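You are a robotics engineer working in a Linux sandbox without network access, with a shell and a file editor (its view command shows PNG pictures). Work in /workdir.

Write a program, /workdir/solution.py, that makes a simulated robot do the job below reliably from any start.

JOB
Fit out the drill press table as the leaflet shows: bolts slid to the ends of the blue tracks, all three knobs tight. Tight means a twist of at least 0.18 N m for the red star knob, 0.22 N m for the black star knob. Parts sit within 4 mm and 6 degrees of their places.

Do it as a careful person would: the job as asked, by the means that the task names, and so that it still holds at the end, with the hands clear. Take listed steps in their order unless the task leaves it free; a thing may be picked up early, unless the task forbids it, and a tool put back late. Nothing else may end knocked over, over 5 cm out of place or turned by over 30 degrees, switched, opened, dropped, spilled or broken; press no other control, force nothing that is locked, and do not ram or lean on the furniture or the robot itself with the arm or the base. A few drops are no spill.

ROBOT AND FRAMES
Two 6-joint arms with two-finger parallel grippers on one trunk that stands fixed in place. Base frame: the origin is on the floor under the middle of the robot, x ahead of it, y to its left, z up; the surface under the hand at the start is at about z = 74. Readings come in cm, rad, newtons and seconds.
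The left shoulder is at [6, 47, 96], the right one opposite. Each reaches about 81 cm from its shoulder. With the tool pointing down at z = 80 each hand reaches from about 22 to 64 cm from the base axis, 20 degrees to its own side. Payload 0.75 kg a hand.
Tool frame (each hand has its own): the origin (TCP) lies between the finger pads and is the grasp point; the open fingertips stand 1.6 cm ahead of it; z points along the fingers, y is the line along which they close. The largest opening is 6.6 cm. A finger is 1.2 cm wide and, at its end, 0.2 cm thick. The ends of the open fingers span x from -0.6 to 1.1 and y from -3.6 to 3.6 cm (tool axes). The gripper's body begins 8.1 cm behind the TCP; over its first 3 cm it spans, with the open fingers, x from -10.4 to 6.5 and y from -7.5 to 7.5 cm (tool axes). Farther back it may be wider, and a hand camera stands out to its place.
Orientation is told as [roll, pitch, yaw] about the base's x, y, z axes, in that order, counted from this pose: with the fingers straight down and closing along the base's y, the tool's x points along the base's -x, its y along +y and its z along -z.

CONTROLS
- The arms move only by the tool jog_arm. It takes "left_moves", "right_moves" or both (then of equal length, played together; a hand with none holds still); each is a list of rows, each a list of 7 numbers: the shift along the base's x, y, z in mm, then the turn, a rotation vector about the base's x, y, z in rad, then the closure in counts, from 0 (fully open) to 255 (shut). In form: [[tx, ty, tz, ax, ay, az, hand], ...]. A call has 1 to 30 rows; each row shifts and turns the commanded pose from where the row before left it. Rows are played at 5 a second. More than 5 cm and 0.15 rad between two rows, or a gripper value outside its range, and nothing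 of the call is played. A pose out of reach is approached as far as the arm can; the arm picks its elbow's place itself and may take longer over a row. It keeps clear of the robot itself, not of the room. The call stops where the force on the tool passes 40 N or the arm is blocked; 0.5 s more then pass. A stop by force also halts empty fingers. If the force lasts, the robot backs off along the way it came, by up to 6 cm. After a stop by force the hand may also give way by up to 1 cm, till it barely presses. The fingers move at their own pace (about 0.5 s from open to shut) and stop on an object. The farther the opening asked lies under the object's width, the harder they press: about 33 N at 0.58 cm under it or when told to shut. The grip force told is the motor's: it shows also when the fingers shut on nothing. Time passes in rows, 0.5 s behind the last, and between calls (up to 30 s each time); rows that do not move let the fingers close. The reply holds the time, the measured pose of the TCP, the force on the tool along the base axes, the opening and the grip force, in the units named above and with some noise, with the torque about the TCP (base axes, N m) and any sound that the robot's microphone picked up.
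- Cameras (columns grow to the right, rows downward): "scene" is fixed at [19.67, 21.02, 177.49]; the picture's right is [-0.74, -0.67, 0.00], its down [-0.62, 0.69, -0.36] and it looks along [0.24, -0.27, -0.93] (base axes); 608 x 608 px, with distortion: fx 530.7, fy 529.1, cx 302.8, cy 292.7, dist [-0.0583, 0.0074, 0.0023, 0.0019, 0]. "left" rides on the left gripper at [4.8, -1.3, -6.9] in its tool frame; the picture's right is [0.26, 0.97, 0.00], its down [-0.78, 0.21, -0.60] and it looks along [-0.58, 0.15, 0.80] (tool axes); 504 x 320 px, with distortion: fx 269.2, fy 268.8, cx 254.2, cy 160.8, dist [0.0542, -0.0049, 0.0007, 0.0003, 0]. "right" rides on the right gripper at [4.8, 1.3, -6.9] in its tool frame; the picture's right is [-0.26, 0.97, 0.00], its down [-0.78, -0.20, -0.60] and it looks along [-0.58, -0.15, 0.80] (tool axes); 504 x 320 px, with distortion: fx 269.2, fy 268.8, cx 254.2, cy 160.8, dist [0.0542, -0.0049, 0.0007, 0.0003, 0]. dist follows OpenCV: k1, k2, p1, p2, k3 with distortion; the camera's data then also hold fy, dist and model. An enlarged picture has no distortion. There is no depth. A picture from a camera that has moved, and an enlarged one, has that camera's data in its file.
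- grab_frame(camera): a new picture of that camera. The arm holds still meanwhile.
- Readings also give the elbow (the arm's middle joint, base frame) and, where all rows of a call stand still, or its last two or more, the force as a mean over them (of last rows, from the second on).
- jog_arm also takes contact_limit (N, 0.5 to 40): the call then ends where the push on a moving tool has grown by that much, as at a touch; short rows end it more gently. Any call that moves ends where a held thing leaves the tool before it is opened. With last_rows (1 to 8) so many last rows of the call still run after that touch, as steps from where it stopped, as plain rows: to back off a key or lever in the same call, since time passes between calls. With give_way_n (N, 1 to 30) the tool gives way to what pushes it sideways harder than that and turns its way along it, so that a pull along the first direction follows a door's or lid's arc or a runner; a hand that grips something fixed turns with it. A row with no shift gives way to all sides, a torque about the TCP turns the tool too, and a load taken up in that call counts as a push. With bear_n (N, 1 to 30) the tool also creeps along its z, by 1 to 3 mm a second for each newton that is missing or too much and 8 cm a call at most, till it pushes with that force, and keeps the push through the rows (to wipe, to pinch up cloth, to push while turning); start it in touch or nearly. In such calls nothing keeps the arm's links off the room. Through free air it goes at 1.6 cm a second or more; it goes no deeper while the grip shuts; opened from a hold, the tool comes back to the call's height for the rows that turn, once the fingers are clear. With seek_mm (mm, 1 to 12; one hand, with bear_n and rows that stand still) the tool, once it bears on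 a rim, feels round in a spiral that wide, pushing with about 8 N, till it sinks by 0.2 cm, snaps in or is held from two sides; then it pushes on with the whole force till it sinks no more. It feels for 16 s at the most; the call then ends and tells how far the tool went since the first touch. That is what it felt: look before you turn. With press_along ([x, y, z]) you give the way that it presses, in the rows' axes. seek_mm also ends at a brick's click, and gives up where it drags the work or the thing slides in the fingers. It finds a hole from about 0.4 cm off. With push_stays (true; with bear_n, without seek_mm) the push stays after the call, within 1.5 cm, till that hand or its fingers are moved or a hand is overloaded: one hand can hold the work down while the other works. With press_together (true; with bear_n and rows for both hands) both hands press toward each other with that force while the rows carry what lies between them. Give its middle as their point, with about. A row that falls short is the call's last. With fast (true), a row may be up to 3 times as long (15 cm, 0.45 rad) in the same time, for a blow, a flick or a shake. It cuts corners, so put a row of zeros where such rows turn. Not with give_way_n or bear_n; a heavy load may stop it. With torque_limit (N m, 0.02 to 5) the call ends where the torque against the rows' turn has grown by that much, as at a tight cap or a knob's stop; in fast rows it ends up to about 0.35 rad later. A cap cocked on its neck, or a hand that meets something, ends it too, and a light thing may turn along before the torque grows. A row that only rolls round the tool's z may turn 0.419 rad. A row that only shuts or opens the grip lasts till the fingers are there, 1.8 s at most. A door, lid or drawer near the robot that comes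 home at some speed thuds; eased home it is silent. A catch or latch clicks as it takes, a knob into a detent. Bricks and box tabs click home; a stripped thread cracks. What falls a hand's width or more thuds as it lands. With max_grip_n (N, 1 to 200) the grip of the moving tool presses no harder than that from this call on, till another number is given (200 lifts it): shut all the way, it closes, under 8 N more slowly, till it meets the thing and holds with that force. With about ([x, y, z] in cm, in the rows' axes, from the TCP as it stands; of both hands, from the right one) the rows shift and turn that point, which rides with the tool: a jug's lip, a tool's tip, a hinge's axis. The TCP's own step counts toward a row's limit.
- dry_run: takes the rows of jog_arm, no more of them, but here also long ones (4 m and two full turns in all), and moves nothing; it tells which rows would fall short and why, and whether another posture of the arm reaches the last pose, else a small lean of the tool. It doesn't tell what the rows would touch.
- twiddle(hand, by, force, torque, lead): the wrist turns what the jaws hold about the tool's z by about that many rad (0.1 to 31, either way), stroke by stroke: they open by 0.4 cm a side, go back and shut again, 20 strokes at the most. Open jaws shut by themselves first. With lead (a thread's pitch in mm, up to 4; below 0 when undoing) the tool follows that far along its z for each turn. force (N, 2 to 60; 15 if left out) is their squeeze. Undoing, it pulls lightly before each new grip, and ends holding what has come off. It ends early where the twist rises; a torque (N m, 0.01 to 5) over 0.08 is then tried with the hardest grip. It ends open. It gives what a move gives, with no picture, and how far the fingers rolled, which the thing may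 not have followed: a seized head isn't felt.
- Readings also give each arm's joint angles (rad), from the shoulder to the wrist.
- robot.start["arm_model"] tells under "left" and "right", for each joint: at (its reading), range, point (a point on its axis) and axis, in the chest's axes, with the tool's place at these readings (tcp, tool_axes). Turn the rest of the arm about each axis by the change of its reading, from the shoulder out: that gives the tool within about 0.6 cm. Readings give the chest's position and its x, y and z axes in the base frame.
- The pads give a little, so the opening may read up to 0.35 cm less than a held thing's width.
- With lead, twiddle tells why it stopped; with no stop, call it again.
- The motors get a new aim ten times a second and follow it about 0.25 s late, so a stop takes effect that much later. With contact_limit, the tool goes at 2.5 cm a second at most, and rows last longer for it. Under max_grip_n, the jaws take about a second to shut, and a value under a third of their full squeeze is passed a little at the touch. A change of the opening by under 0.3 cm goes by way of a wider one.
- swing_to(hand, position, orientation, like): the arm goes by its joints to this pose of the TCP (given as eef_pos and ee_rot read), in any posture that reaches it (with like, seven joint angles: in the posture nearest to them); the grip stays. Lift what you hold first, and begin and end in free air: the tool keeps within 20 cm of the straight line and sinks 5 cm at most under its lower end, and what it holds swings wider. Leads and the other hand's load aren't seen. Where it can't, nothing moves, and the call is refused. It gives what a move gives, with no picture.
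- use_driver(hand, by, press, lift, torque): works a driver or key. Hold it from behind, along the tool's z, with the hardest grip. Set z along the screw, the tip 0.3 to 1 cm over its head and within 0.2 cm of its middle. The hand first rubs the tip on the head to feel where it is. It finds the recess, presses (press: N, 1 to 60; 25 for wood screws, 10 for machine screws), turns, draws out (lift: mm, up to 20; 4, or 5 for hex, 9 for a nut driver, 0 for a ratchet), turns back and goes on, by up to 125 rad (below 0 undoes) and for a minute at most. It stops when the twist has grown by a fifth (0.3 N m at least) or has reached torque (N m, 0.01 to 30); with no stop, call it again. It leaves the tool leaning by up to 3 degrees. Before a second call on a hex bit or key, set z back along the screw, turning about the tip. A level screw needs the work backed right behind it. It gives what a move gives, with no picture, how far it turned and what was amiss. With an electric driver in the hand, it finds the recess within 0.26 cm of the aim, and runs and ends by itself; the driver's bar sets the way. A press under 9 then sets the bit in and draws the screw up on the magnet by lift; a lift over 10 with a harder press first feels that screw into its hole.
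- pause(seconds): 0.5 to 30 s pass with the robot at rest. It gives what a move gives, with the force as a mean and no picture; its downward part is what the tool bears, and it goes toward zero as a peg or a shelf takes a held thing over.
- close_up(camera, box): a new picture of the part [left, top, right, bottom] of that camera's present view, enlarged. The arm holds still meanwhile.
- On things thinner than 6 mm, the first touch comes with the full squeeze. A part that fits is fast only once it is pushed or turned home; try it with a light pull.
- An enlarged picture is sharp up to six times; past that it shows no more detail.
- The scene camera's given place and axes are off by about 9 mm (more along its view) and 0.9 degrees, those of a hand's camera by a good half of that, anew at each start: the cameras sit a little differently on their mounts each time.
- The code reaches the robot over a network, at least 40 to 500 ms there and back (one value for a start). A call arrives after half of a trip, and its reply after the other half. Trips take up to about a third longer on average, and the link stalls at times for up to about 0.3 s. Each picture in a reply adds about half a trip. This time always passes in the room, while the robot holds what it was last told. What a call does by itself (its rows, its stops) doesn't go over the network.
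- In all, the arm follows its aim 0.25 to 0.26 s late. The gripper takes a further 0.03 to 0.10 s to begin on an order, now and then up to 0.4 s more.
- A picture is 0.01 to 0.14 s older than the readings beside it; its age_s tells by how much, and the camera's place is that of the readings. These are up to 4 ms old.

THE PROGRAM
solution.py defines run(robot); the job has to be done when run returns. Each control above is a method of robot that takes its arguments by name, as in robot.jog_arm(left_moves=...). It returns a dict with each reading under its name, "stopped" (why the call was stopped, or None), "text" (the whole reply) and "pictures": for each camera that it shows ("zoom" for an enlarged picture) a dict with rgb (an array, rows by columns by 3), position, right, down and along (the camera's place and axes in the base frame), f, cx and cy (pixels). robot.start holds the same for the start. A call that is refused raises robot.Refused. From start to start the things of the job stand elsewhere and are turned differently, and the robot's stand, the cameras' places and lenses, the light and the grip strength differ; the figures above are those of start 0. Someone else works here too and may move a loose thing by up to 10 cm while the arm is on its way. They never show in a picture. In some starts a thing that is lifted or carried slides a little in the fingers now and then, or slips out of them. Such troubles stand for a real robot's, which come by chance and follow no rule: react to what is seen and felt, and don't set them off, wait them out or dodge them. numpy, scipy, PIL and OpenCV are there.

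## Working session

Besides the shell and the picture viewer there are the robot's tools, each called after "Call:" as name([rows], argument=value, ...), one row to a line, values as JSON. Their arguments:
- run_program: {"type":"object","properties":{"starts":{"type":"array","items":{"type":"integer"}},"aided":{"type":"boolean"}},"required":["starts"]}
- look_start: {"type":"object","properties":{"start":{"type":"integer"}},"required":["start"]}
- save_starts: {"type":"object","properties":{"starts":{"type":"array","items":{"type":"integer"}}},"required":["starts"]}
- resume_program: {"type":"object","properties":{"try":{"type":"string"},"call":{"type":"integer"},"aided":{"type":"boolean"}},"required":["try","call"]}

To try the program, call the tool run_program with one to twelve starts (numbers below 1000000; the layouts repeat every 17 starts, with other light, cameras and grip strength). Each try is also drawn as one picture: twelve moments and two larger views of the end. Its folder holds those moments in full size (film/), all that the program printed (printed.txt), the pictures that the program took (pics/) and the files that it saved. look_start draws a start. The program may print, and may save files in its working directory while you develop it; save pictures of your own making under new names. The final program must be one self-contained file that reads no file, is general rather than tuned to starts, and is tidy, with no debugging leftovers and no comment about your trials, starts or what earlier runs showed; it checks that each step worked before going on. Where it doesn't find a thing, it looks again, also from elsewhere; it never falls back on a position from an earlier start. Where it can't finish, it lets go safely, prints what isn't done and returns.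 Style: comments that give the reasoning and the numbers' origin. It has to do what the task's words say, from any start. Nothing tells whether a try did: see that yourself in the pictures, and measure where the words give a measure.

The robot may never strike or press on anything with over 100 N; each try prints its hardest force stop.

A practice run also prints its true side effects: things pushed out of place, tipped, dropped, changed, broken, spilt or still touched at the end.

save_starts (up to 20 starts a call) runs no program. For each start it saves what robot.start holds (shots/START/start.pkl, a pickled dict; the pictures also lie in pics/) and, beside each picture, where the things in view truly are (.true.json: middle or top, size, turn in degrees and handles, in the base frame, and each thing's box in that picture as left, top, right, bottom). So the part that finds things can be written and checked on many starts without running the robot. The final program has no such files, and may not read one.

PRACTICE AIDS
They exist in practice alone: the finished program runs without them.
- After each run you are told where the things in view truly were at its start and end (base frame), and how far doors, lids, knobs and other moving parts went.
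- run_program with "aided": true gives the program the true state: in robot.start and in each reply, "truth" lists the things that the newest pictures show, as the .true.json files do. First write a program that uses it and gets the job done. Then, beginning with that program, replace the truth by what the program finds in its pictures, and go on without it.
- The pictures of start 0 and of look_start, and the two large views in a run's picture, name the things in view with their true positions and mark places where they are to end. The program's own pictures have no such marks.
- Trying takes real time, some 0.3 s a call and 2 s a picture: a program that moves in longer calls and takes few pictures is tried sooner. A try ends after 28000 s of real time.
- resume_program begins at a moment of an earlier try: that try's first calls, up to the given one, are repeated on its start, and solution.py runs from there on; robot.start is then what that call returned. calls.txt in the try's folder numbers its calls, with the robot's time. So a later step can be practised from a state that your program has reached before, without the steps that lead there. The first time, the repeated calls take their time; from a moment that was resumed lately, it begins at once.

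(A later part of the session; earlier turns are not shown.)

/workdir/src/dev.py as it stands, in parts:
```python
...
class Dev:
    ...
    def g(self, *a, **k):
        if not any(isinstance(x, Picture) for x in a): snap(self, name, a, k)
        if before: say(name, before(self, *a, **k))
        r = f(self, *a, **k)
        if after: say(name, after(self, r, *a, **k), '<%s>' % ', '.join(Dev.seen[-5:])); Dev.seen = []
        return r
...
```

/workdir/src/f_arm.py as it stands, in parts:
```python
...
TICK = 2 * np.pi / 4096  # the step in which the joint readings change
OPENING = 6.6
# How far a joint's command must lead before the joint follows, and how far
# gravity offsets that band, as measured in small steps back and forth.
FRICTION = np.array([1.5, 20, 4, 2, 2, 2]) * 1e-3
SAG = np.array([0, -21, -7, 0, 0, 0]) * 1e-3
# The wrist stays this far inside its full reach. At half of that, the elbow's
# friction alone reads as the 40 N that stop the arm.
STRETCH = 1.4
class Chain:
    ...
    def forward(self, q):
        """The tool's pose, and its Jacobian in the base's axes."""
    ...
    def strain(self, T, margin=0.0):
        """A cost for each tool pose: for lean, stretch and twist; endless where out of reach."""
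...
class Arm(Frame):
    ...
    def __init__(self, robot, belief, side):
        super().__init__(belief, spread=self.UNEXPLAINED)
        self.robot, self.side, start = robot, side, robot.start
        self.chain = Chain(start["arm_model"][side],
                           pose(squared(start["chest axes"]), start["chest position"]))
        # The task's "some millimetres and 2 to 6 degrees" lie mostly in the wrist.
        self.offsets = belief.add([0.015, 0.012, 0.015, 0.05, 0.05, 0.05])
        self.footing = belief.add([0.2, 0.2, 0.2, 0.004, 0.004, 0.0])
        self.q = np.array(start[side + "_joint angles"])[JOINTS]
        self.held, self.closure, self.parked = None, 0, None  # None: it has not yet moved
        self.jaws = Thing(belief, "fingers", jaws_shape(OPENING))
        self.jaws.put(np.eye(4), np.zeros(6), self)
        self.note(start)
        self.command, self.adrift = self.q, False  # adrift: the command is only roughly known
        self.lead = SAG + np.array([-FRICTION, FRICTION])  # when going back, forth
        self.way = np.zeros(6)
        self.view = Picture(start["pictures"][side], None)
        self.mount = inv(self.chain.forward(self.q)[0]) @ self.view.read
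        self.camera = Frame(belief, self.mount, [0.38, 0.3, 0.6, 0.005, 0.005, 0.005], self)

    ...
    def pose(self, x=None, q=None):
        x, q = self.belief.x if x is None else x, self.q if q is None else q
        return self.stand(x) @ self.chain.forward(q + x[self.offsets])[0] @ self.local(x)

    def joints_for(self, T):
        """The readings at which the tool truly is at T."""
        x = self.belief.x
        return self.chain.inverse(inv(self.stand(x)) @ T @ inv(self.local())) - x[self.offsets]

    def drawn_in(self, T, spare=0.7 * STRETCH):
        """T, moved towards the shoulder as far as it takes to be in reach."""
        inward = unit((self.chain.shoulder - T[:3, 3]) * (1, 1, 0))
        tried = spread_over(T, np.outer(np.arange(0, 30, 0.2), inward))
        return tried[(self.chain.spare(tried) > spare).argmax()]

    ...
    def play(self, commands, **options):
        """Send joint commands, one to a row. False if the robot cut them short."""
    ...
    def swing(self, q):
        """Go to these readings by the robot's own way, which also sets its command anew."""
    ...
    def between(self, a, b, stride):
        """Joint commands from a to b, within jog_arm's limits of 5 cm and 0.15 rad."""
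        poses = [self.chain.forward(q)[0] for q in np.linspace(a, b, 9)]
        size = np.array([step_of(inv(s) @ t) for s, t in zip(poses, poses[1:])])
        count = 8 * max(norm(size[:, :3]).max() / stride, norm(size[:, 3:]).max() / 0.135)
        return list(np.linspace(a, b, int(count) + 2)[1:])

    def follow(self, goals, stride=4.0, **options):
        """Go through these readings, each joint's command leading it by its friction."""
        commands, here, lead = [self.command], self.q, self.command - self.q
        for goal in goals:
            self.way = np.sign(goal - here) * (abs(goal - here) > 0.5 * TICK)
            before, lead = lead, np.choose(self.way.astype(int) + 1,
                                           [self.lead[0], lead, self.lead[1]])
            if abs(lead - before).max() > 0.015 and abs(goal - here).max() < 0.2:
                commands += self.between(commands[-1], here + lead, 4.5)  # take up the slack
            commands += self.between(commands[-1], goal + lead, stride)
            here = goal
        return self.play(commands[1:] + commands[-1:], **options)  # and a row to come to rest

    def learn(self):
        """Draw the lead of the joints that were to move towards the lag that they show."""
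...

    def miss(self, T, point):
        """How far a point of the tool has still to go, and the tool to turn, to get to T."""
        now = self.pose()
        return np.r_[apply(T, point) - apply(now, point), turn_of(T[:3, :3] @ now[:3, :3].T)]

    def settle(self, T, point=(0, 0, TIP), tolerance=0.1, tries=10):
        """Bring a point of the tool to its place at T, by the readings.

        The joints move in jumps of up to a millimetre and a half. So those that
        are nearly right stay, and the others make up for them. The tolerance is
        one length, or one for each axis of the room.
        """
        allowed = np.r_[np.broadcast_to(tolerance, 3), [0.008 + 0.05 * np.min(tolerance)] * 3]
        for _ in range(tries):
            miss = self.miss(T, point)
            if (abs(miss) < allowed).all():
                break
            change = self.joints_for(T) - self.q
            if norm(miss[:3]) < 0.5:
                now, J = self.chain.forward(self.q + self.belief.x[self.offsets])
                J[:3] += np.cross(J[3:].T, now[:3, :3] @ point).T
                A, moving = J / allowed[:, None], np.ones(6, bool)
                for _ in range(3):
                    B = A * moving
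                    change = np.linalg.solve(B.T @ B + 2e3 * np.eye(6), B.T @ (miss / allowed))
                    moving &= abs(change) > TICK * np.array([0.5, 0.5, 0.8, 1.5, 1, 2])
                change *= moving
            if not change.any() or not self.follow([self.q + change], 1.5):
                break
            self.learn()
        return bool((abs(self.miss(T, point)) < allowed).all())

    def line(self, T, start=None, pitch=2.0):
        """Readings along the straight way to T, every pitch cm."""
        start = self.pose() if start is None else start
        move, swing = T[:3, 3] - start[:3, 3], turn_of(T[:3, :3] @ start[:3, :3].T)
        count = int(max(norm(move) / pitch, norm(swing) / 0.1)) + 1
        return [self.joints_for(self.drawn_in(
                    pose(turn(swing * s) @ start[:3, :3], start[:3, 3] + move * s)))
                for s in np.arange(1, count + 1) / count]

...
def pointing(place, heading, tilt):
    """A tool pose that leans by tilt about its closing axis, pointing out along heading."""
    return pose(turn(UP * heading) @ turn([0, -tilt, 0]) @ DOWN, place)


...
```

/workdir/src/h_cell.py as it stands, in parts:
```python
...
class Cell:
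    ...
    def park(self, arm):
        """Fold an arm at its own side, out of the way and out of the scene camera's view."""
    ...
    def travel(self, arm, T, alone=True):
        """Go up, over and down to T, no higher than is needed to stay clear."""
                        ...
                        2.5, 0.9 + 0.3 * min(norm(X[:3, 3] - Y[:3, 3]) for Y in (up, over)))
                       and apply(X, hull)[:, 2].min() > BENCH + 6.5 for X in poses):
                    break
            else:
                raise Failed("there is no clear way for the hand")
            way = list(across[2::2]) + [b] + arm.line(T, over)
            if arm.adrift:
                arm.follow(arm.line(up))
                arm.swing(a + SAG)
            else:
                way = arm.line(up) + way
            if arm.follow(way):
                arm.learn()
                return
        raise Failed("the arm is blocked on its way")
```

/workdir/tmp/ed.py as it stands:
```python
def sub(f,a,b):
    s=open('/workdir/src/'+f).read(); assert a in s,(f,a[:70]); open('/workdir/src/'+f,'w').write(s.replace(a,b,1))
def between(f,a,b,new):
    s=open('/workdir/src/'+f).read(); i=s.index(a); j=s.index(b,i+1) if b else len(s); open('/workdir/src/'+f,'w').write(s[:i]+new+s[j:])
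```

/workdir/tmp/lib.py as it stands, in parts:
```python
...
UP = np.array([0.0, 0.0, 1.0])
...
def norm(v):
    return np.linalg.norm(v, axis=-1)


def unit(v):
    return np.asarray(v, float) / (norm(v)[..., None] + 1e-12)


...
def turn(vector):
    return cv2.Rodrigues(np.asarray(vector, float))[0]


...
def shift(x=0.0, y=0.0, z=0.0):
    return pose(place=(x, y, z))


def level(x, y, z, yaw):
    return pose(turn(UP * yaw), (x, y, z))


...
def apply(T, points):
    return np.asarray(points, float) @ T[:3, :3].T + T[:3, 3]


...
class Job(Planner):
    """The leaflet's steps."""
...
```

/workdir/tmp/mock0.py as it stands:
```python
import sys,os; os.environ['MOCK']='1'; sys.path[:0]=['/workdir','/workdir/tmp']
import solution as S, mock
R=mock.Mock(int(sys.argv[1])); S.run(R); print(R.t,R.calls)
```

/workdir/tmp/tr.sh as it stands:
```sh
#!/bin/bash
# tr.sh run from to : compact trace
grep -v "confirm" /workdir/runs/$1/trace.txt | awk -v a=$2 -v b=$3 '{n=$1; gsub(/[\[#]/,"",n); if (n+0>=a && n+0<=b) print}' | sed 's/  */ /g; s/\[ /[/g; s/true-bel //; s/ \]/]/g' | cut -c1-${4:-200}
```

```bash
cd /workdir; tmp/tr.sh 012_start18 165 290 150 | head -30; tmp/tr.sh 012_start41 380 400 150 | head; tmp/tr.sh 012_start41 500 530 150
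```

```text
[176 t370] grasp left insert True gap 5.46 lean 0 miss [0.01 0. -0.13] <inser 1.00, inser -1.00 0.19, inser 1.00, inser 0.99>
[179 t379] watch miss [0.31 0.24 4.99] [-2. -1. -0.] hand [-0.03 0. 0.34] F [3. -4. 6.] [0.03 0.08 0.01] y0 tilt 1 <inser 0.88, table 0.69 0.70>
[181 t384] watch miss [0.09 0.04 1.79] [0. 0. 0.] hand [-0.02 0. 0.35] F [5. -8. 4.] [-0.02 0.06 0.11] y-0 tilt 1 <inser 0.86, table 0.66 0.68>
[186 t392] watch miss [0.03 0.02 0.67] [0. -0. 0.] hand [-0.01 -0. 0.34] F [-4. 3. 5.] [-0.04 -0.04 0.13] y-0 tilt 0 <inser 0.97, table 0.68 0.68>
[191 t401] inspect True [0.04 0.02 -0.03] insert bel [0.04 -1.18 1.67] y90 t0.1 | [-0.07 0.06 0.03] y1 tilt 0 <table 0.67 0.72, inser 0.79>
[208 t433] grasp left fence True gap 3.93 lean 18 miss [0. -0.06 0.03] <fence 0.74 0.74, fence 0.82>
[211 t441] watch miss [0.19 -0.2 7.73] [-1. -1. -0.] hand [0.06 0. -0.08] F [1. -3. 2.] [0.05 -0.08 -0.03] y0 tilt 1 <fence 0.89, table 0.74 0.76>
[213 t445] watch miss [0.12 -0.3 4.32] [-1. -1. -0.] hand [0.06 0. -0.09] F [4. -8. 3.] [0. 0.01 -0.02] y0 tilt 1 <fence 0.89, table 1.00>
[227 t462] watch miss [0.25 -0.1 3.16] [-1. -1. 0.] hand [0.06 0. -0.09] F [5. -13. -8.] [0.06 0.05 0.04] y1 tilt 1 <fence 0.90, table 0.99>
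[229 t466] watch miss [-0.07 0.07 -0.03] [0. 0. 0.] hand [0.06 0. -0.09] F [2. -9. 10.] [-0. 0.06 0.03] y1 tilt 0 <fence 0.98, table 0.88>
[234 t476] inspect True [0.01 0.08 -0.02] fence bel [0.01 6.32 5.18] y-0 t0.1 | [-0.06 0.04 0.02] y1 tilt 0 <table 0.98, fence 0.75 0.75>
[247 t506] grasp right washer True gap 2.16 lean 0 miss [-0.04 -0.03 -0.] <hardw 0.80, washe 1.00, hardw 0.83, washe 0.83>
[249 t510] watch miss [-0.34 0.04 4.8] [0. -1. 0.] hand [0.05 -0.02 -0.02] F [-3. -10. 2.] [0.01 0.06 0.08] y6 tilt 2 <washe 0.78, table 0.81, bolt -1
[251 t514] watch miss [-0.06 -0.16 1.55] [-1. 0. -0.] hand [0.04 -0.02 -0.03] F [-4. -4. 3.] [0.04 0.14 0.13] y7 tilt 2 <washe 0.66 0.68 0.77, table 0
[257 t524] watch miss [-0.01 -0.02 0.28] [-0. 0. 0.] hand [0.05 -0.02 -0.04] F [2. 6. -9.] [-0.01 0.18 0.11] y7 tilt 1 <washe 0.53 0.57 0.57, table 0.
[262 t536] inspect True [0.01 -0.06 0.01] washer bel [9.52 6.28 6.12] y135 t0.2 | [0.03 0.04 -0.02] y-7 tilt 0 <table 0.76, washe 0.59 0.58>
[273 t555] grasp right washer True gap 2.29 lean 0 miss [-0.08 -0. -0.01] <hardw 0.96, washe 1.00, hardw 0.92, washe 0.84>
[275 t560] watch miss [-0.18 -0.07 4.77] [1. -1. 0.] hand [0.12 -0.01 0.01] F [-16. -15. -1.] [0. 0. 0.11] y0 tilt 1 <washe 0.79, table 0.82, bolt -1.
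[277 t563] watch miss [-0.12 -0.45 1.25] [-1. 1. -0.] hand [0.11 -0.02 0.02] F [-10. -11. 3.] [0.07 0.02 0.13] y1 tilt 2 <washe 0.68 0.67 0.67, table 
[286 t577] watch miss [-0.07 -0.09 0.4] [-0. 0. 0.] hand [0.12 -0.01 0.] F [6. 6. 5.] [0.05 0.04 -0.03] y1 tilt 1 <washe 0.64 0.64 0.65, table 1.00, b
[384 t1175] grasp right bolt True gap 0.62 lean 0 miss [-0.02 -0.02 0.01] <hardw 0.92, bolt 0.67 0.54, hardw 0.81, bolt 0.79>
[386 t1181] watch miss [-0.25 -0.4 3.64] [-0. -1. -1.] hand [-0.34 -0.03 0.08] F [2. 4. 6.] [0.15 0.01 0.19] y3 tilt 1 <bolt 0.60 0.78, table 0.86>
[389 t1186] watch miss [0.06 -0.73 0.72] [0. 0. 2.] hand [-0.3 -0.03 0.01] F [2. 4. 6.] [0.21 0.1 0.11] y2 tilt 1 <bolt 0.80, table 0.98>
[397 t1196] watch miss [-0.01 1.65 -0.05] [0. 0. -0.] hand [-0.28 -0.02 -0.02] F [-9. -14. 2.] [0.16 0.11 0.08] y1 tilt 0 <bolt 0.86, table 0.82>
[510 t1415] recover Failed('the washer is not to be made out in the hand')
[516 t1438] watch miss [-0.22 0.14 4.13] [-10. -50. -9.] hand [-0.16 -0.02 0.41] F [-19. -28. -1.] [0.27 -0.14 0.27] y2 tilt 21 <washe 0.16 0.31 0.36,
[518 t1446] watch miss [-0.1 0.1 1.36] [-0. 0. -0.] hand [-0.13 -0.01 0.37] F [3. 4. 5.] [0.23 -0.09 0.2] y-3 tilt 30 <washe 0.78, table -1.00, bolt -
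[526 t1455] recover Failed('the washer is not to be made out in the hand')
```

```bash
cd /workdir; cp -r src tmp/src_v11
cat > tmp/e1.py <<'EOF'
from ed import *
f='src/f_arm.py'
between(f,'# How far a joint\'s command must lead','# The wrist stays this far','''# How far a joint's command must lead before the joint follows, and how far
# gravity offsets that band, as measured in moves back and forth. The shoulder's
# figures grow with its load; these hold with the hand 50 cm out.
FRICTION = np.array([2.3, 19, 7.5, 3, 4, 3.5]) * 1e-3
SAG = np.array([0, -25, -6.5, 0, 0, 0]) * 1e-3
''')
sub(f,'''        self.lead = SAG + np.array([-FRICTION, FRICTION])  # when going back, forth
        self.way = np.zeros(6)
''','''        self.goal, self.way = self.q, np.zeros(6)  # of the last move; the way is -1, 0 or 1
        self.trim, self.trials = np.zeros(6), 0  # learnt for the commands, from so many glides
''')
between(f,'    def follow(self, goals','    def miss(self, T, point)','''    def lead(self, q):
        """How far the commands must lead the readings q, for the way that each joint goes."""
        load = np.ones(6)
        load[1] = norm((self.chain.forward(q)[0][:3, 3] - self.chain.shoulder)[:2]) / 50
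        return self.trim + load * (SAG + self.way * FRICTION)

    def follow(self, goals, stride=4.0, onward=False, **options):
        """Go through these readings: from where the arm is, or onward from its last goal."""
        commands, here, self.goal = [self.command], self.goal if onward else self.q, goals[-1]
        for goal in goals:
            moving, before = abs(goal - here) > TICK, self.way
            self.way = np.where(moving, np.sign(goal - here), before)
            if (self.way != before)[:3].any() and abs(goal - here).max() < 0.2:
                commands += self.between(commands[-1], here + self.lead(here), 4.5)  # the slack
            commands += self.between(commands[-1], goal + self.lead(goal), stride)
            here = np.where(moving, goal, here)
        return self.play(commands[1:] + commands[-1:], **options)  # and a row to come to rest

    def relax(self):
        """Stop pushing, so that the hand does not spring away when it lets go."""
        self.way = np.zeros(6)
        self.follow([self.q])

''')
between(f,'    def settle(self, T','    def line(self, T','''    def glide(self, T, point, beyond=0.0):
        """Bring a point of the tool straight down to its place at T, and so far beyond it.

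        A joint that hardly moves stops anywhere within its friction, some
        millimetres off. So the hand rocks over the point on its last 1.6 cm. With
        all joints sliding one way, the point then strays by only 0.6 mm.
        """
        place = apply(T, point)
        out = unit((place - self.chain.shoulder) * (1, 1, 0))
        rock = 0.017 * out + 0.006 * np.cross(UP, out)  # per cm: two slips of waist and elbow
        poses = [self.drawn_in(pose(turn(rock * height), place + height * UP) @ shift(*-place) @ T)
                 for height in np.linspace(1.6, -beyond, int(5.5 + beyond / 0.4))]
        return self.follow(self.line(poses[0]) + [self.joints_for(X) for X in poses], 1.5)

    def settle(self, T, point, tolerance=0.1, tries=1):
        """Glide to T through free air, and trim the commands by the mean of what they miss."""
        for _ in range(tries):
            if not self.glide(T, point):
                break
            self.trials = min(self.trials + 1, 3)
            self.trim = np.clip(self.trim + (self.goal - self.q) / (self.trials + 0.15),
                                -0.035, 0.035)
            if (abs(self.miss(T, point)[:3]) < tolerance).all():
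                return True
        return False

''')
f='src/h_cell.py'
sub(f,'''            if arm.follow(way):
                arm.learn()
                return
''','''            arm.trials = 0
            if arm.follow(way):
                return
''')
sub(f,"arm.swing(a + SAG)","arm.swing(a + arm.lead(a))")
EOF
PYTHONPATH=tmp python3 tmp/e1.py
cat > src/exp14.py <<'EOF'
def run(robot):
    job = Job(robot); out = []
    for a in job.arms: job.park(a)
    arm = job.arms[int(robot.start['left_eef_pos'][0] * 100) % 2]; sg = np.sign(arm.chain.shoulder[1]); g = np.random.default_rng(int(robot.start['left_eef_pos'][1] * 100) % 1000)
    pt = np.array([0.3, 0, 1.3])
    for rep in range(4):
        for p, (r, lean) in enumerate(((36, 0), (48, 0), (56.5, 0), (63, 0.43), (58, 0.3))):
            h = -sg * (0.75 + 0.2 * g.normal())
            T = arm.drawn_in(pointing(apply(level(*arm.chain.shoulder[:2], 84, h), (r + g.normal() * .5, 0, 0)), h + (0.3 if p < 4 else 0.9) * g.normal() * (lean > 0) + 0.9 * g.normal() * (lean == 0), lean), 1.6)
            if np.isinf(arm.chain.strain(T)): continue
            job.travel(arm, arm.drawn_in(shift(z=4) @ T)); row = [arm.miss(arm.drawn_in(shift(z=4) @ T), pt)]
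            for z in (0.9, 0.5):
                arm.settle(shift(z=z) @ T, pt); row.append(arm.miss(shift(z=z) @ T, pt))
            for k in range(2):
                arm.glide(T, pt, 0.5); row.append(arm.miss(shift(z=-0.5) @ T, pt))
            arm.follow(arm.line(shift(z=-1.2) @ T), 0.8, onward=True); row.append(arm.miss(shift(z=-1.2) @ T, pt))
            a = g.uniform(0, 6.3); X = arm.drawn_in(shift(1.5 * np.cos(a), 1.5 * np.sin(a), -1.2) @ T)
            arm.follow(arm.line(X, pitch=0.5), 0.5); row.append(arm.miss(X, pt))
            arm.relax(); row.append(arm.miss(X, pt))
            out.append((p, np.array(row), arm.trim.copy(), h))
    pickle.dump(out, open('ilc.pkl', 'wb'))
EOF
./build.sh dev src/exp14.py; cd tmp/w; timeout 300 python3 ../mock0.py 2>&1 | tail -3
```

```text
    R=mock.Mock(int(sys.argv[1])); S.run(R); print(R.t,R.calls)
                    ~~~~~~~~^^^
IndexError: list index out of rangeTraceback (most recent call last):
  File "/workdir/tmp/e1.py", line 3, in <module>
    between(f,'# How far a joint\'s command must lead','# The wrist stays this far','''# How far a joint's command must lead before the joint follows, and how far
    ~~~~~~~^^^^^^^^^^^^^^^^^^^^^^^^^^^^^^^^^^^^^^^^^^^^^^^^^^^^^^^^^^^^^^^^^^^^^^^^^^^^^^^^^^^^^^^^^^^^^^^^^^^^^^^^^^^^^^^^^^^^^^^^^^^^^^^^^^^^^^^^^^^^^^^^^^^^^^^
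    # gravity offsets that band, as measured in moves back and forth. The shoulder's
    ^^^^^^^^^^^^^^^^^^^^^^^^^^^^^^^^^^^^^^^^^^^^^^^^^^^^^^^^^^^^^^^^^^^^^^^^^^^^^^^^
    ...<2 lines>...
    SAG = np.array([0, -25, -6.5, 0, 0, 0]) * 1e-3
    ^^^^^^^^^^^^^^^^^^^^^^^^^^^^^^^^^^^^^^^^^^^^^^
    ''')
    ^^^^
  File "/workdir/tmp/ed.py", line 4, in between
    s=open('/workdir/src/'+f).read(); i=s.index(a); j=s.index(b,i+1) if b else len(s); open('/workdir/src/'+f,'w').write(s[:i]+new+s[j:])
      ~~~~^^^^^^^^^^^^^^^^^^^
FileNotFoundError: [Errno 2] No such file or directory: '/workdir/src/src/f_arm.py'
```

```bash
cd /workdir; ls; wc -l src/*.py; cat build.sh; cat tmp/e1.py
```

```text
__pycache__
build.sh
pics
resume.sh
runs
shots
solution.py
src
start0
tmp
   120 src/a_base.py
   155 src/b_solid.py
   119 src/c_parts.py
   212 src/d_edges.py
   150 src/dev.py
   161 src/e_belief.py
    28 src/exp13.py
    21 src/exp14.py
    65 src/exp6.py
    22 src/exp7.py
    25 src/exp8.py
    34 src/exp9.py
   297 src/f_arm.py
    79 src/g_search.py
   223 src/h_cell.py
   222 src/i_handle.py
   131 src/j_plan.py
   304 src/k_job.py
  2368 total
#!/bin/bash
# ./build.sh            final program
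# ./build.sh dev [main] development build (log, overlays, watchdog), optionally with another run()
cd /workdir
cat src/[a-z]_*.py > solution.py
if [ "$1" = dev ]; then cat src/dev.py $2 >> solution.py; echo 'run = guarded(run)' >> solution.py; fi
cat src/[a-z]_*.py > tmp/lib.py
python3 -m py_compile solution.py
from ed import *
f='src/f_arm.py'
between(f,'# How far a joint\'s command must lead','# The wrist stays this far','''# How far a joint's command must lead before the joint follows, and how far
# gravity offsets that band, as measured in moves back and forth. The shoulder's
# figures grow with its load; these hold with the hand 50 cm out.
FRICTION = np.array([2.3, 19, 7.5, 3, 4, 3.5]) * 1e-3
SAG = np.array([0, -25, -6.5, 0, 0, 0]) * 1e-3
''')
sub(f,'''        self.lead = SAG + np.array([-FRICTION, FRICTION])  # when going back, forth
        self.way = np.zeros(6)
''','''        self.goal, self.way = self.q, np.zeros(6)  # of the last move; the way is -1, 0 or 1
        self.trim, self.trials = np.zeros(6), 0  # learnt for the commands, from so many glides
''')
between(f,'    def follow(self, goals','    def miss(self, T, point)','''    def lead(self, q):
        """How far the commands must lead the readings q, for the way that each joint goes."""
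        load = np.ones(6)
        load[1] = norm((self.chain.forward(q)[0][:3, 3] - self.chain.shoulder)[:2]) / 50
        return self.trim + load * (SAG + self.way * FRICTION)

    def follow(self, goals, stride=4.0, onward=False, **options):
        """Go through these readings: from where the arm is, or onward from its last goal."""
        commands, here, self.goal = [self.command], self.goal if onward else self.q, goals[-1]
        for goal in goals:
            moving, before = abs(goal - here) > TICK, self.way
            self.way = np.where(moving, np.sign(goal - here), before)
            if (self.way != before)[:3].any() and abs(goal - here).max() < 0.2:
                commands += self.between(commands[-1], here + self.lead(here), 4.5)  # the slack
            commands += self.between(commands[-1], goal + self.lead(goal), stride)
            here = np.where(moving, goal, here)
        return self.play(commands[1:] + commands[-1:], **options)  # and a row to come to rest

    def relax(self):
        """Stop pushing, so that the hand does not spring away when it lets go."""
        self.way = np.zeros(6)
        self.follow([self.q])

''')
between(f,'    def settle(self, T','    def line(self, T','''    def glide(self, T, point, beyond=0.0):
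        """Bring a point of the tool straight down to its place at T, and so far beyond it.

        A joint that hardly moves stops anywhere within its friction, some
        millimetres off. So the hand rocks over the point on its last 1.6 cm. With
        all joints sliding one way, the point then strays by only 0.6 mm.
        """
        place = apply(T, point)
        out = unit((place - self.chain.shoulder) * (1, 1, 0))
        rock = 0.017 * out + 0.006 * np.cross(UP, out)  # per cm: two slips of waist and elbow
        poses = [self.drawn_in(pose(turn(rock * height), place + height * UP) @ shift(*-place) @ T)
                 for height in np.linspace(1.6, -beyond, int(5.5 + beyond / 0.4))]
        return self.follow(self.line(poses[0]) + [self.joints_for(X) for X in poses], 1.5)

    def settle(self, T, point, tolerance=0.1, tries=1):
        """Glide to T through free air, and trim the commands by the mean of what they miss."""
        for _ in range(tries):
            if not self.glide(T, point):
                break
            self.trials = min(self.trials + 1, 3)
            self.trim = np.clip(self.trim + (self.goal - self.q) / (self.trials + 0.15),
                                -0.035, 0.035)
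            if (abs(self.miss(T, point)[:3]) < tolerance).all():
                return True
        return False

''')
f='src/h_cell.py'
sub(f,'''            if arm.follow(way):
                arm.learn()
                return
''','''            arm.trials = 0
            if arm.follow(way):
                return
''')
sub(f,"arm.swing(a + SAG)","arm.swing(a + arm.lead(a))")
```

```bash
cd /workdir; cat src/a_base.py src/f_arm.py
```

```text
"""Fit out the drill press table: bolts, insert, fence, washers, knobs, stop block.

The arms are soft and read some degrees off, while the fits leave about a
millimetre. So nothing is placed by the readings alone:
- Every part has a model of solids. Its edges are matched to the pictures, and
  one Kalman filter holds the parts' poses, the joints' offsets and the
  cameras' mounts.
- The joints stick. Fine moves are made in joint space, with the command led
  ahead by the friction that each joint has just shown.
- The table is first slid to a place where the hands reach all of its seats.

Lengths are in cm and angles in rad. A pose is a 4 x 4 matrix.
"""
import functools
import itertools

import cv2
import numpy as np
from scipy import ndimage
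from scipy.spatial import ConvexHull, cKDTree
from scipy.spatial.transform import Rotation

BENCH = 74.0  # height of the bench top, from the task
UP = np.array([0.0, 0.0, 1.0])
DOWN = np.diag([-1.0, 1.0, -1.0])  # the tool's axes at zero roll, pitch and yaw


class Failed(Exception):
    """A step did not work; the message says what was found."""


class Lost(Failed):
    """A thing is not where it was thought to be."""

    def __init__(self, thing):
        super().__init__(f"the {thing.name} is not where it was")
        self.thing = thing


# ---------------------------------------------------------------- poses

def norm(v):
    return np.linalg.norm(v, axis=-1)


def unit(v):
    return np.asarray(v, float) / (norm(v)[..., None] + 1e-12)


def wrap(angle, period=2 * np.pi):
    return (angle + period / 2) % period - period / 2


def turn(vector):
    return cv2.Rodrigues(np.asarray(vector, float))[0]


def turn_of(matrix):
    return Rotation.from_matrix(matrix).as_rotvec()


def pose(axes=np.eye(3), place=(0, 0, 0)):
    result = np.eye(4)
    result[:3, :3], result[:3, 3] = axes, place
    return result


def shift(x=0.0, y=0.0, z=0.0):
    return pose(place=(x, y, z))


def level(x, y, z, yaw):
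    return pose(turn(UP * yaw), (x, y, z))


def spread_over(T, shifts):
    """Copies of a pose, moved in the room by each of the shifts."""
    result = np.tile(T, (len(shifts), 1, 1))
    result[:, :3, 3] += shifts
    return result


def grid(xs, ys):
    """Level points, one for each pair of an x and a y."""
    return np.stack(np.meshgrid(xs, ys, [0.0], indexing="ij"), -1)[:, :, 0]


def inset(points, outline):
    """How far each point lies inside a convex outline that runs counterclockwise."""
    inward = unit(np.cross(UP, np.roll(outline, -1, 0) - outline))
    return (points @ inward.T - (outline * inward).sum(1)).min(-1)


def yaw_of(T):
    return np.arctan2(T[1, 0], T[0, 0])


def inv(T):
    return pose(T[:3, :3].T, -T[:3, :3].T @ T[:3, 3])


def apply(T, points):
    return np.asarray(points, float) @ T[:3, :3].T + T[:3, 3]


def step(six):
    """The small motion (shift, rotation vector) as a pose."""
    return pose(turn(six[3:]), six[:3])


def step_of(T):
    return np.r_[T[:3, 3], turn_of(T[:3, :3])]


def squared(columns):
    """The rotation nearest to three rounded axes."""
    u, _, v = np.linalg.svd(np.array(columns, float).T)
    return u @ v


# ---------------------------------------------------------------- arms

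JOINTS = [0, 1, 3, 4, 5, 6]  # the readings' third joint is a fixed one
TICK = 2 * np.pi / 4096  # the step in which the joint readings change
OPENING = 6.6
# How far a joint's command must lead before the joint follows, and how far
# gravity offsets that band, as measured in small steps back and forth.
FRICTION = np.array([1.5, 20, 4, 2, 2, 2]) * 1e-3
SAG = np.array([0, -21, -7, 0, 0, 0]) * 1e-3
# The wrist stays this far inside its full reach. At half of that, the elbow's
# friction alone reads as the 40 N that stop the arm.
STRETCH = 1.4


class Chain:
    """The arm's nominal kinematics, from the model that the robot gives."""

    def __init__(self, model, chest):
        self.at = np.array(model["at"])[JOINTS]
        self.points = apply(chest, np.array(model["point"])[JOINTS])
        self.axes = unit(np.array(model["axis"])[JOINTS] @ chest[:3, :3].T)
        self.tool = chest @ pose(squared(model["tool_axes"]), model["tcp"])
        self.shoulder, elbow, wrist = self.points[[1, 2, 4]]
        self.upper, self.fore = norm(elbow - self.shoulder), norm(wrist - elbow)
        self.hand = norm(self.tool[:3, 3] - wrist)
        self.zero = self.at[:3] - self.reach_out(wrist)
        self.fore_sign = np.sign(self.axes[3] @ (wrist - elbow))

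    def forward(self, q):
        """The tool's pose, and its Jacobian in the base's axes."""
        T, axes, points = np.eye(4), np.zeros((6, 3)), np.zeros((6, 3))
        for i, (axis, point) in enumerate(zip(self.axes, self.points)):
            axes[i], points[i] = T[:3, :3] @ axis, apply(T, point)
            R = turn(axis * (q[i] - self.at[i]))
            T = T @ pose(R, point - R @ point)
        T = T @ self.tool
        return T, np.c_[np.cross(axes, T[:3, 3] - points), axes].T

    def reach_out(self, wrist):
        """Waist, shoulder and elbow for a wrist point, by the law of cosines."""
        d = wrist - self.shoulder
        out, far = norm(d[:2]), norm(d)
        upper = np.arctan2(d[2], out) + np.arccos(np.clip(
            (self.upper ** 2 + far ** 2 - self.fore ** 2) / (2 * self.upper * far), -1, 1))
        fore = np.arctan2(d[2] - self.upper * np.sin(upper), out - self.upper * np.cos(upper))
        return np.array([np.arctan2(d[1], d[0]) * self.axes[0, 2], -upper, upper - fore])

    def spare(self, T):
        """How much farther out the wrist could go, for each of the tool poses T."""
        wrist = T[..., :3, 3] - self.hand * T[..., :3, 2]
        return self.upper + self.fore - norm(wrist - self.shoulder)

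    def strain(self, T, margin=0.0):
        """A cost for each tool pose: for lean, stretch and twist; endless where out of reach."""
        along, spare = T[..., :3, 2], self.spare(T)
        out = T[..., :3, 3] - self.hand * along - self.shoulder
        far, out = norm(out), unit(out)
        side = unit(np.cross(UP, out))
        drop = np.arccos(np.clip((self.fore ** 2 + far ** 2 - self.upper ** 2)
                                 / (2 * self.fore * far), -1, 1))[..., None]
        fore = out * np.cos(drop) - np.cross(out, side) * np.sin(drop)
        bend = np.arccos(np.clip((fore * along).sum(-1), -1, 1))
        roll = np.arctan2((along * side).sum(-1), (along * np.cross(side, fore)).sum(-1))
        # The cosine of the last joint's angle: 1 with the camera on the shoulder's side.
        facing = (T[..., :3, 1] * unit(np.cross(fore, along))).sum(-1)
        cost = (6 * (1 + along[..., 2]) + 0.12 * np.maximum(0, 3 + margin - spare)
                + 0.1 * (1 - facing) ** 2 + 0.1 * roll ** 2 + np.maximum(0, 0.7 - bend))
        # The wrist is singular with the tool along the forearm; the rest are the joints' ends.
        return np.where((spare > STRETCH + margin) & (far > 20) & (bend > 0.35) & (bend < 2.0)
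                        & (abs(roll) < 1.8) & (facing > 0.03 * margin - 0.965), cost, np.inf)

    def inverse(self, T):
        along = T[:3, 2]
        q = np.r_[self.zero + self.reach_out(T[:3, 3] - self.hand * along), 0, 0, 0]
        fore, pitch = self.forward(q)[1][3:, 3:5].T
        fore = fore * self.fore_sign
        q[3] = self.fore_sign * np.arctan2(along @ pitch, along @ np.cross(pitch, fore))
        q[4] = np.arccos(along @ fore)
        now, J = self.forward(q)
        q[5] = turn_of(T[:3, :3] @ now[:3, :3].T) @ J[3:, 5]
        for _ in range(2):  # Newton steps take out the rounding in the model
            now, J = self.forward(q)
            miss = np.r_[T[:3, 3] - now[:3, 3], turn_of(T[:3, :3] @ now[:3, :3].T)]
            q += np.clip(np.linalg.lstsq(J, miss, rcond=None)[0], -0.05, 0.05)
        return q


class Arm(Frame):
    """One arm. As a frame it is the tool's true pose: the readings, corrected."""

    # What the offsets leave unexplained; it changes over some 10 cm of travel.
    UNEXPLAINED = np.array([0.05, 0.05, 0.04, 0.0015, 0.0015, 0.0015])

    def __init__(self, robot, belief, side):
        super().__init__(belief, spread=self.UNEXPLAINED)
        self.robot, self.side, start = robot, side, robot.start
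        self.chain = Chain(start["arm_model"][side],
                           pose(squared(start["chest axes"]), start["chest position"]))
        # The task's "some millimetres and 2 to 6 degrees" lie mostly in the wrist.
        self.offsets = belief.add([0.015, 0.012, 0.015, 0.05, 0.05, 0.05])
        self.footing = belief.add([0.2, 0.2, 0.2, 0.004, 0.004, 0.0])
        self.q = np.array(start[side + "_joint angles"])[JOINTS]
        self.held, self.closure, self.parked = None, 0, None  # None: it has not yet moved
        self.jaws = Thing(belief, "fingers", jaws_shape(OPENING))
        self.jaws.put(np.eye(4), np.zeros(6), self)
        self.note(start)
        self.command, self.adrift = self.q, False  # adrift: the command is only roughly known
        self.lead = SAG + np.array([-FRICTION, FRICTION])  # when going back, forth
        self.way = np.zeros(6)
        self.view = Picture(start["pictures"][side], None)
        self.mount = inv(self.chain.forward(self.q)[0]) @ self.view.read
        self.camera = Frame(belief, self.mount, [0.38, 0.3, 0.6, 0.005, 0.005, 0.005], self)

    # ---- where it is

    def slots(self):
        return np.r_[self.own, self.offsets, self.footing]

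    def stand(self, x):
        return shift(*self.chain.shoulder) @ step(x[self.footing]) @ shift(*-self.chain.shoulder)

    def pose(self, x=None, q=None):
        x, q = self.belief.x if x is None else x, self.q if q is None else q
        return self.stand(x) @ self.chain.forward(q + x[self.offsets])[0] @ self.local(x)

    def joints_for(self, T):
        """The readings at which the tool truly is at T."""
        x = self.belief.x
        return self.chain.inverse(inv(self.stand(x)) @ T @ inv(self.local())) - x[self.offsets]

    def drawn_in(self, T, spare=0.7 * STRETCH):
        """T, moved towards the shoulder as far as it takes to be in reach."""
        inward = unit((self.chain.shoulder - T[:3, 3]) * (1, 1, 0))
        tried = spread_over(T, np.outer(np.arange(0, 30, 0.2), inward))
        return tried[(self.chain.spare(tried) > spare).argmax()]

    def moved_to(self, read):
        q = self.chain.inverse(read)
        change, self.q = abs(q - self.q), q
        kept = np.exp(-(change @ [6, 6, 3, 2, 2, 2]))
        T, J = self.chain.forward(q)
        J = np.r_[T[:3, :3].T @ J[:3], T[:3, :3].T @ J[3:]]
        rounding = J * np.where(change > TICK / 2, TICK / 3, TICK / 8)
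        self.belief.fade(self.own, kept, (1 - kept ** 2) * np.diag(self.UNEXPLAINED ** 2)
                         + rounding @ rounding.T)

    def note(self, reply):
        self.reply, self.gap = reply, reply[self.side + "_finger_gap"]
        self.moved_to(pose(Rotation.from_euler("xyz", reply[self.side + "_ee_rot"]).as_matrix()
                           @ DOWN, reply[self.side + "_eef_pos"]))
        self.jaws.shape = jaws_shape(round(self.gap, 2))

    def picture(self, point=None, size=None):
        """A new picture; with a point, an enlargement of size cm around it."""
        if point is None:
            data = self.robot.grab_frame(camera=self.side)["pictures"][self.side]
        else:
            data = enlarge(self.robot, self.side, self.view,
                           apply(inv(self.camera.pose()), point), size)
        picture = Picture(data, self.camera)
        self.moved_to(picture.read @ inv(self.mount))
        picture.cover([self.jaws])
        return picture

    # ---- how it moves

    def play(self, commands, **options):
        """Send joint commands, one to a row. False if the robot cut them short."""
        poses = [self.chain.forward(q)[0] for q in [self.command, *commands]]
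        rows = [[*(10 * (b[:3, 3] - a[:3, 3])).tolist(),
                 *turn_of(b[:3, :3] @ a[:3, :3].T).tolist(), self.closure]
                for a, b in zip(poses, poses[1:])]
        for i in range(0, len(rows), 30):
            self.note(self.robot.jog_arm(**{self.side + "_moves": rows[i:i + 30]}, **options))
            stopped, self.command = self.reply["stopped"], commands[:i + 30][-1]
            if stopped:  # the robot then takes a pose near the one it reads as its command
                self.command, self.way, self.adrift = self.q, np.zeros(6), True
            if self.held and self.gap < 0.3 * self.held.width:
                part, self.held = self.held, None
                part.put(part.pose(), np.zeros(6))
                raise Lost(part)
            if stopped:
                return False
        return True

    def swing(self, q):
        """Go to these readings by the robot's own way, which also sets its command anew."""
        T = self.chain.forward(q)[0]
        self.note(self.robot.swing_to(
            hand=self.side, position=T[:3, 3].tolist(), like=np.insert(q, 2, 0).tolist(),
            orientation=Rotation.from_matrix(T[:3, :3] @ DOWN).as_euler("xyz").tolist()))
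        self.adrift = bool(self.reply["stopped"])
        self.command, self.way = self.q if self.adrift else q, np.zeros(6)

    def between(self, a, b, stride):
        """Joint commands from a to b, within jog_arm's limits of 5 cm and 0.15 rad."""
        poses = [self.chain.forward(q)[0] for q in np.linspace(a, b, 9)]
        size = np.array([step_of(inv(s) @ t) for s, t in zip(poses, poses[1:])])
        count = 8 * max(norm(size[:, :3]).max() / stride, norm(size[:, 3:]).max() / 0.135)
        return list(np.linspace(a, b, int(count) + 2)[1:])

    def follow(self, goals, stride=4.0, **options):
        """Go through these readings, each joint's command leading it by its friction."""
        commands, here, lead = [self.command], self.q, self.command - self.q
        for goal in goals:
            self.way = np.sign(goal - here) * (abs(goal - here) > 0.5 * TICK)
            before, lead = lead, np.choose(self.way.astype(int) + 1,
                                           [self.lead[0], lead, self.lead[1]])
            if abs(lead - before).max() > 0.015 and abs(goal - here).max() < 0.2:
                commands += self.between(commands[-1], here + lead, 4.5)  # take up the slack
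            commands += self.between(commands[-1], goal + lead, stride)
            here = goal
        return self.play(commands[1:] + commands[-1:], **options)  # and a row to come to rest

    def learn(self):
        """Draw the lead of the joints that were to move towards the lag that they show."""
        lag = np.clip(self.command - self.q, SAG - FRICTION - 0.03, SAG + FRICTION + 0.03)
        for joint in np.flatnonzero(self.way):
            side = int(self.way[joint] > 0)
            change = lag[joint] - self.lead[side, joint]
            self.lead[side, joint] += 0.6 * change
            self.lead[1 - side, joint] += 0.2 * change
        self.lead = 0.97 * self.lead + 0.03 * (SAG + np.array([-FRICTION, FRICTION]))

    def miss(self, T, point):
        """How far a point of the tool has still to go, and the tool to turn, to get to T."""
        now = self.pose()
        return np.r_[apply(T, point) - apply(now, point), turn_of(T[:3, :3] @ now[:3, :3].T)]

    def settle(self, T, point=(0, 0, TIP), tolerance=0.1, tries=10):
        """Bring a point of the tool to its place at T, by the readings.

        The joints move in jumps of up to a millimetre and a half. So those that
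        are nearly right stay, and the others make up for them. The tolerance is
        one length, or one for each axis of the room.
        """
        allowed = np.r_[np.broadcast_to(tolerance, 3), [0.008 + 0.05 * np.min(tolerance)] * 3]
        for _ in range(tries):
            miss = self.miss(T, point)
            if (abs(miss) < allowed).all():
                break
            change = self.joints_for(T) - self.q
            if norm(miss[:3]) < 0.5:
                now, J = self.chain.forward(self.q + self.belief.x[self.offsets])
                J[:3] += np.cross(J[3:].T, now[:3, :3] @ point).T
                A, moving = J / allowed[:, None], np.ones(6, bool)
                for _ in range(3):
                    B = A * moving
                    change = np.linalg.solve(B.T @ B + 2e3 * np.eye(6), B.T @ (miss / allowed))
                    moving &= abs(change) > TICK * np.array([0.5, 0.5, 0.8, 1.5, 1, 2])
                change *= moving
            if not change.any() or not self.follow([self.q + change], 1.5):
                break
            self.learn()
        return bool((abs(self.miss(T, point)) < allowed).all())

    def line(self, T, start=None, pitch=2.0):
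        """Readings along the straight way to T, every pitch cm."""
        start = self.pose() if start is None else start
        move, swing = T[:3, 3] - start[:3, 3], turn_of(T[:3, :3] @ start[:3, :3].T)
        count = int(max(norm(move) / pitch, norm(swing) / 0.1)) + 1
        return [self.joints_for(self.drawn_in(
                    pose(turn(swing * s) @ start[:3, :3], start[:3, 3] + move * s)))
                for s in np.arange(1, count + 1) / count]

    def roll(self, by, pace=0.4):
        """Turn the last joint alone, by pace rad to a row, and stand still for two rows."""
        share = np.r_[np.linspace(0, 1, int(abs(by) / pace) + 2)[1:], 1, 1]
        return self.play(list(self.command + np.outer(share, by * np.eye(6)[5])))

    def twist(self):
        """The torque against a clockwise turn of the fingers, as the motors tell it."""
        return -np.dot(self.reply[self.side + "_torque"], self.pose()[:3, 2])

    def sees(self, T, point):
        """Whether a point would show well inside the picture with the tool at T."""
        return self.view.shows(self.view.project(apply(inv(T @ self.camera.local()), point)), 50)

    def grip(self, gap, force=200):
        """Open or shut to this gap; the fingers stop on what is between them."""
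        self.closure = float(np.clip(255 * (1 - gap / OPENING), 0, 255))
        self.play([self.command] * 4, max_grip_n=force)


def pointing(place, heading, tilt):
    """A tool pose that leans by tilt about its closing axis, pointing out along heading."""
    return pose(turn(UP * heading) @ turn([0, -tilt, 0]) @ DOWN, place)


def enlarge(robot, name, view, point, size):
    """A close-up, size cm high, of a point in the camera's axes; sharp up to six times."""
    half = view.size / 2 * np.clip(size * view.f[1] / point[2] / view.size[1], 1 / 6, 1)
    middle = np.clip(view.project(point), half, view.size - half)
    box = np.rint(np.r_[middle - half, middle + half]).astype(int).tolist()
    return robot.close_up(camera=name, box=box)["pictures"]["zoom"]
```

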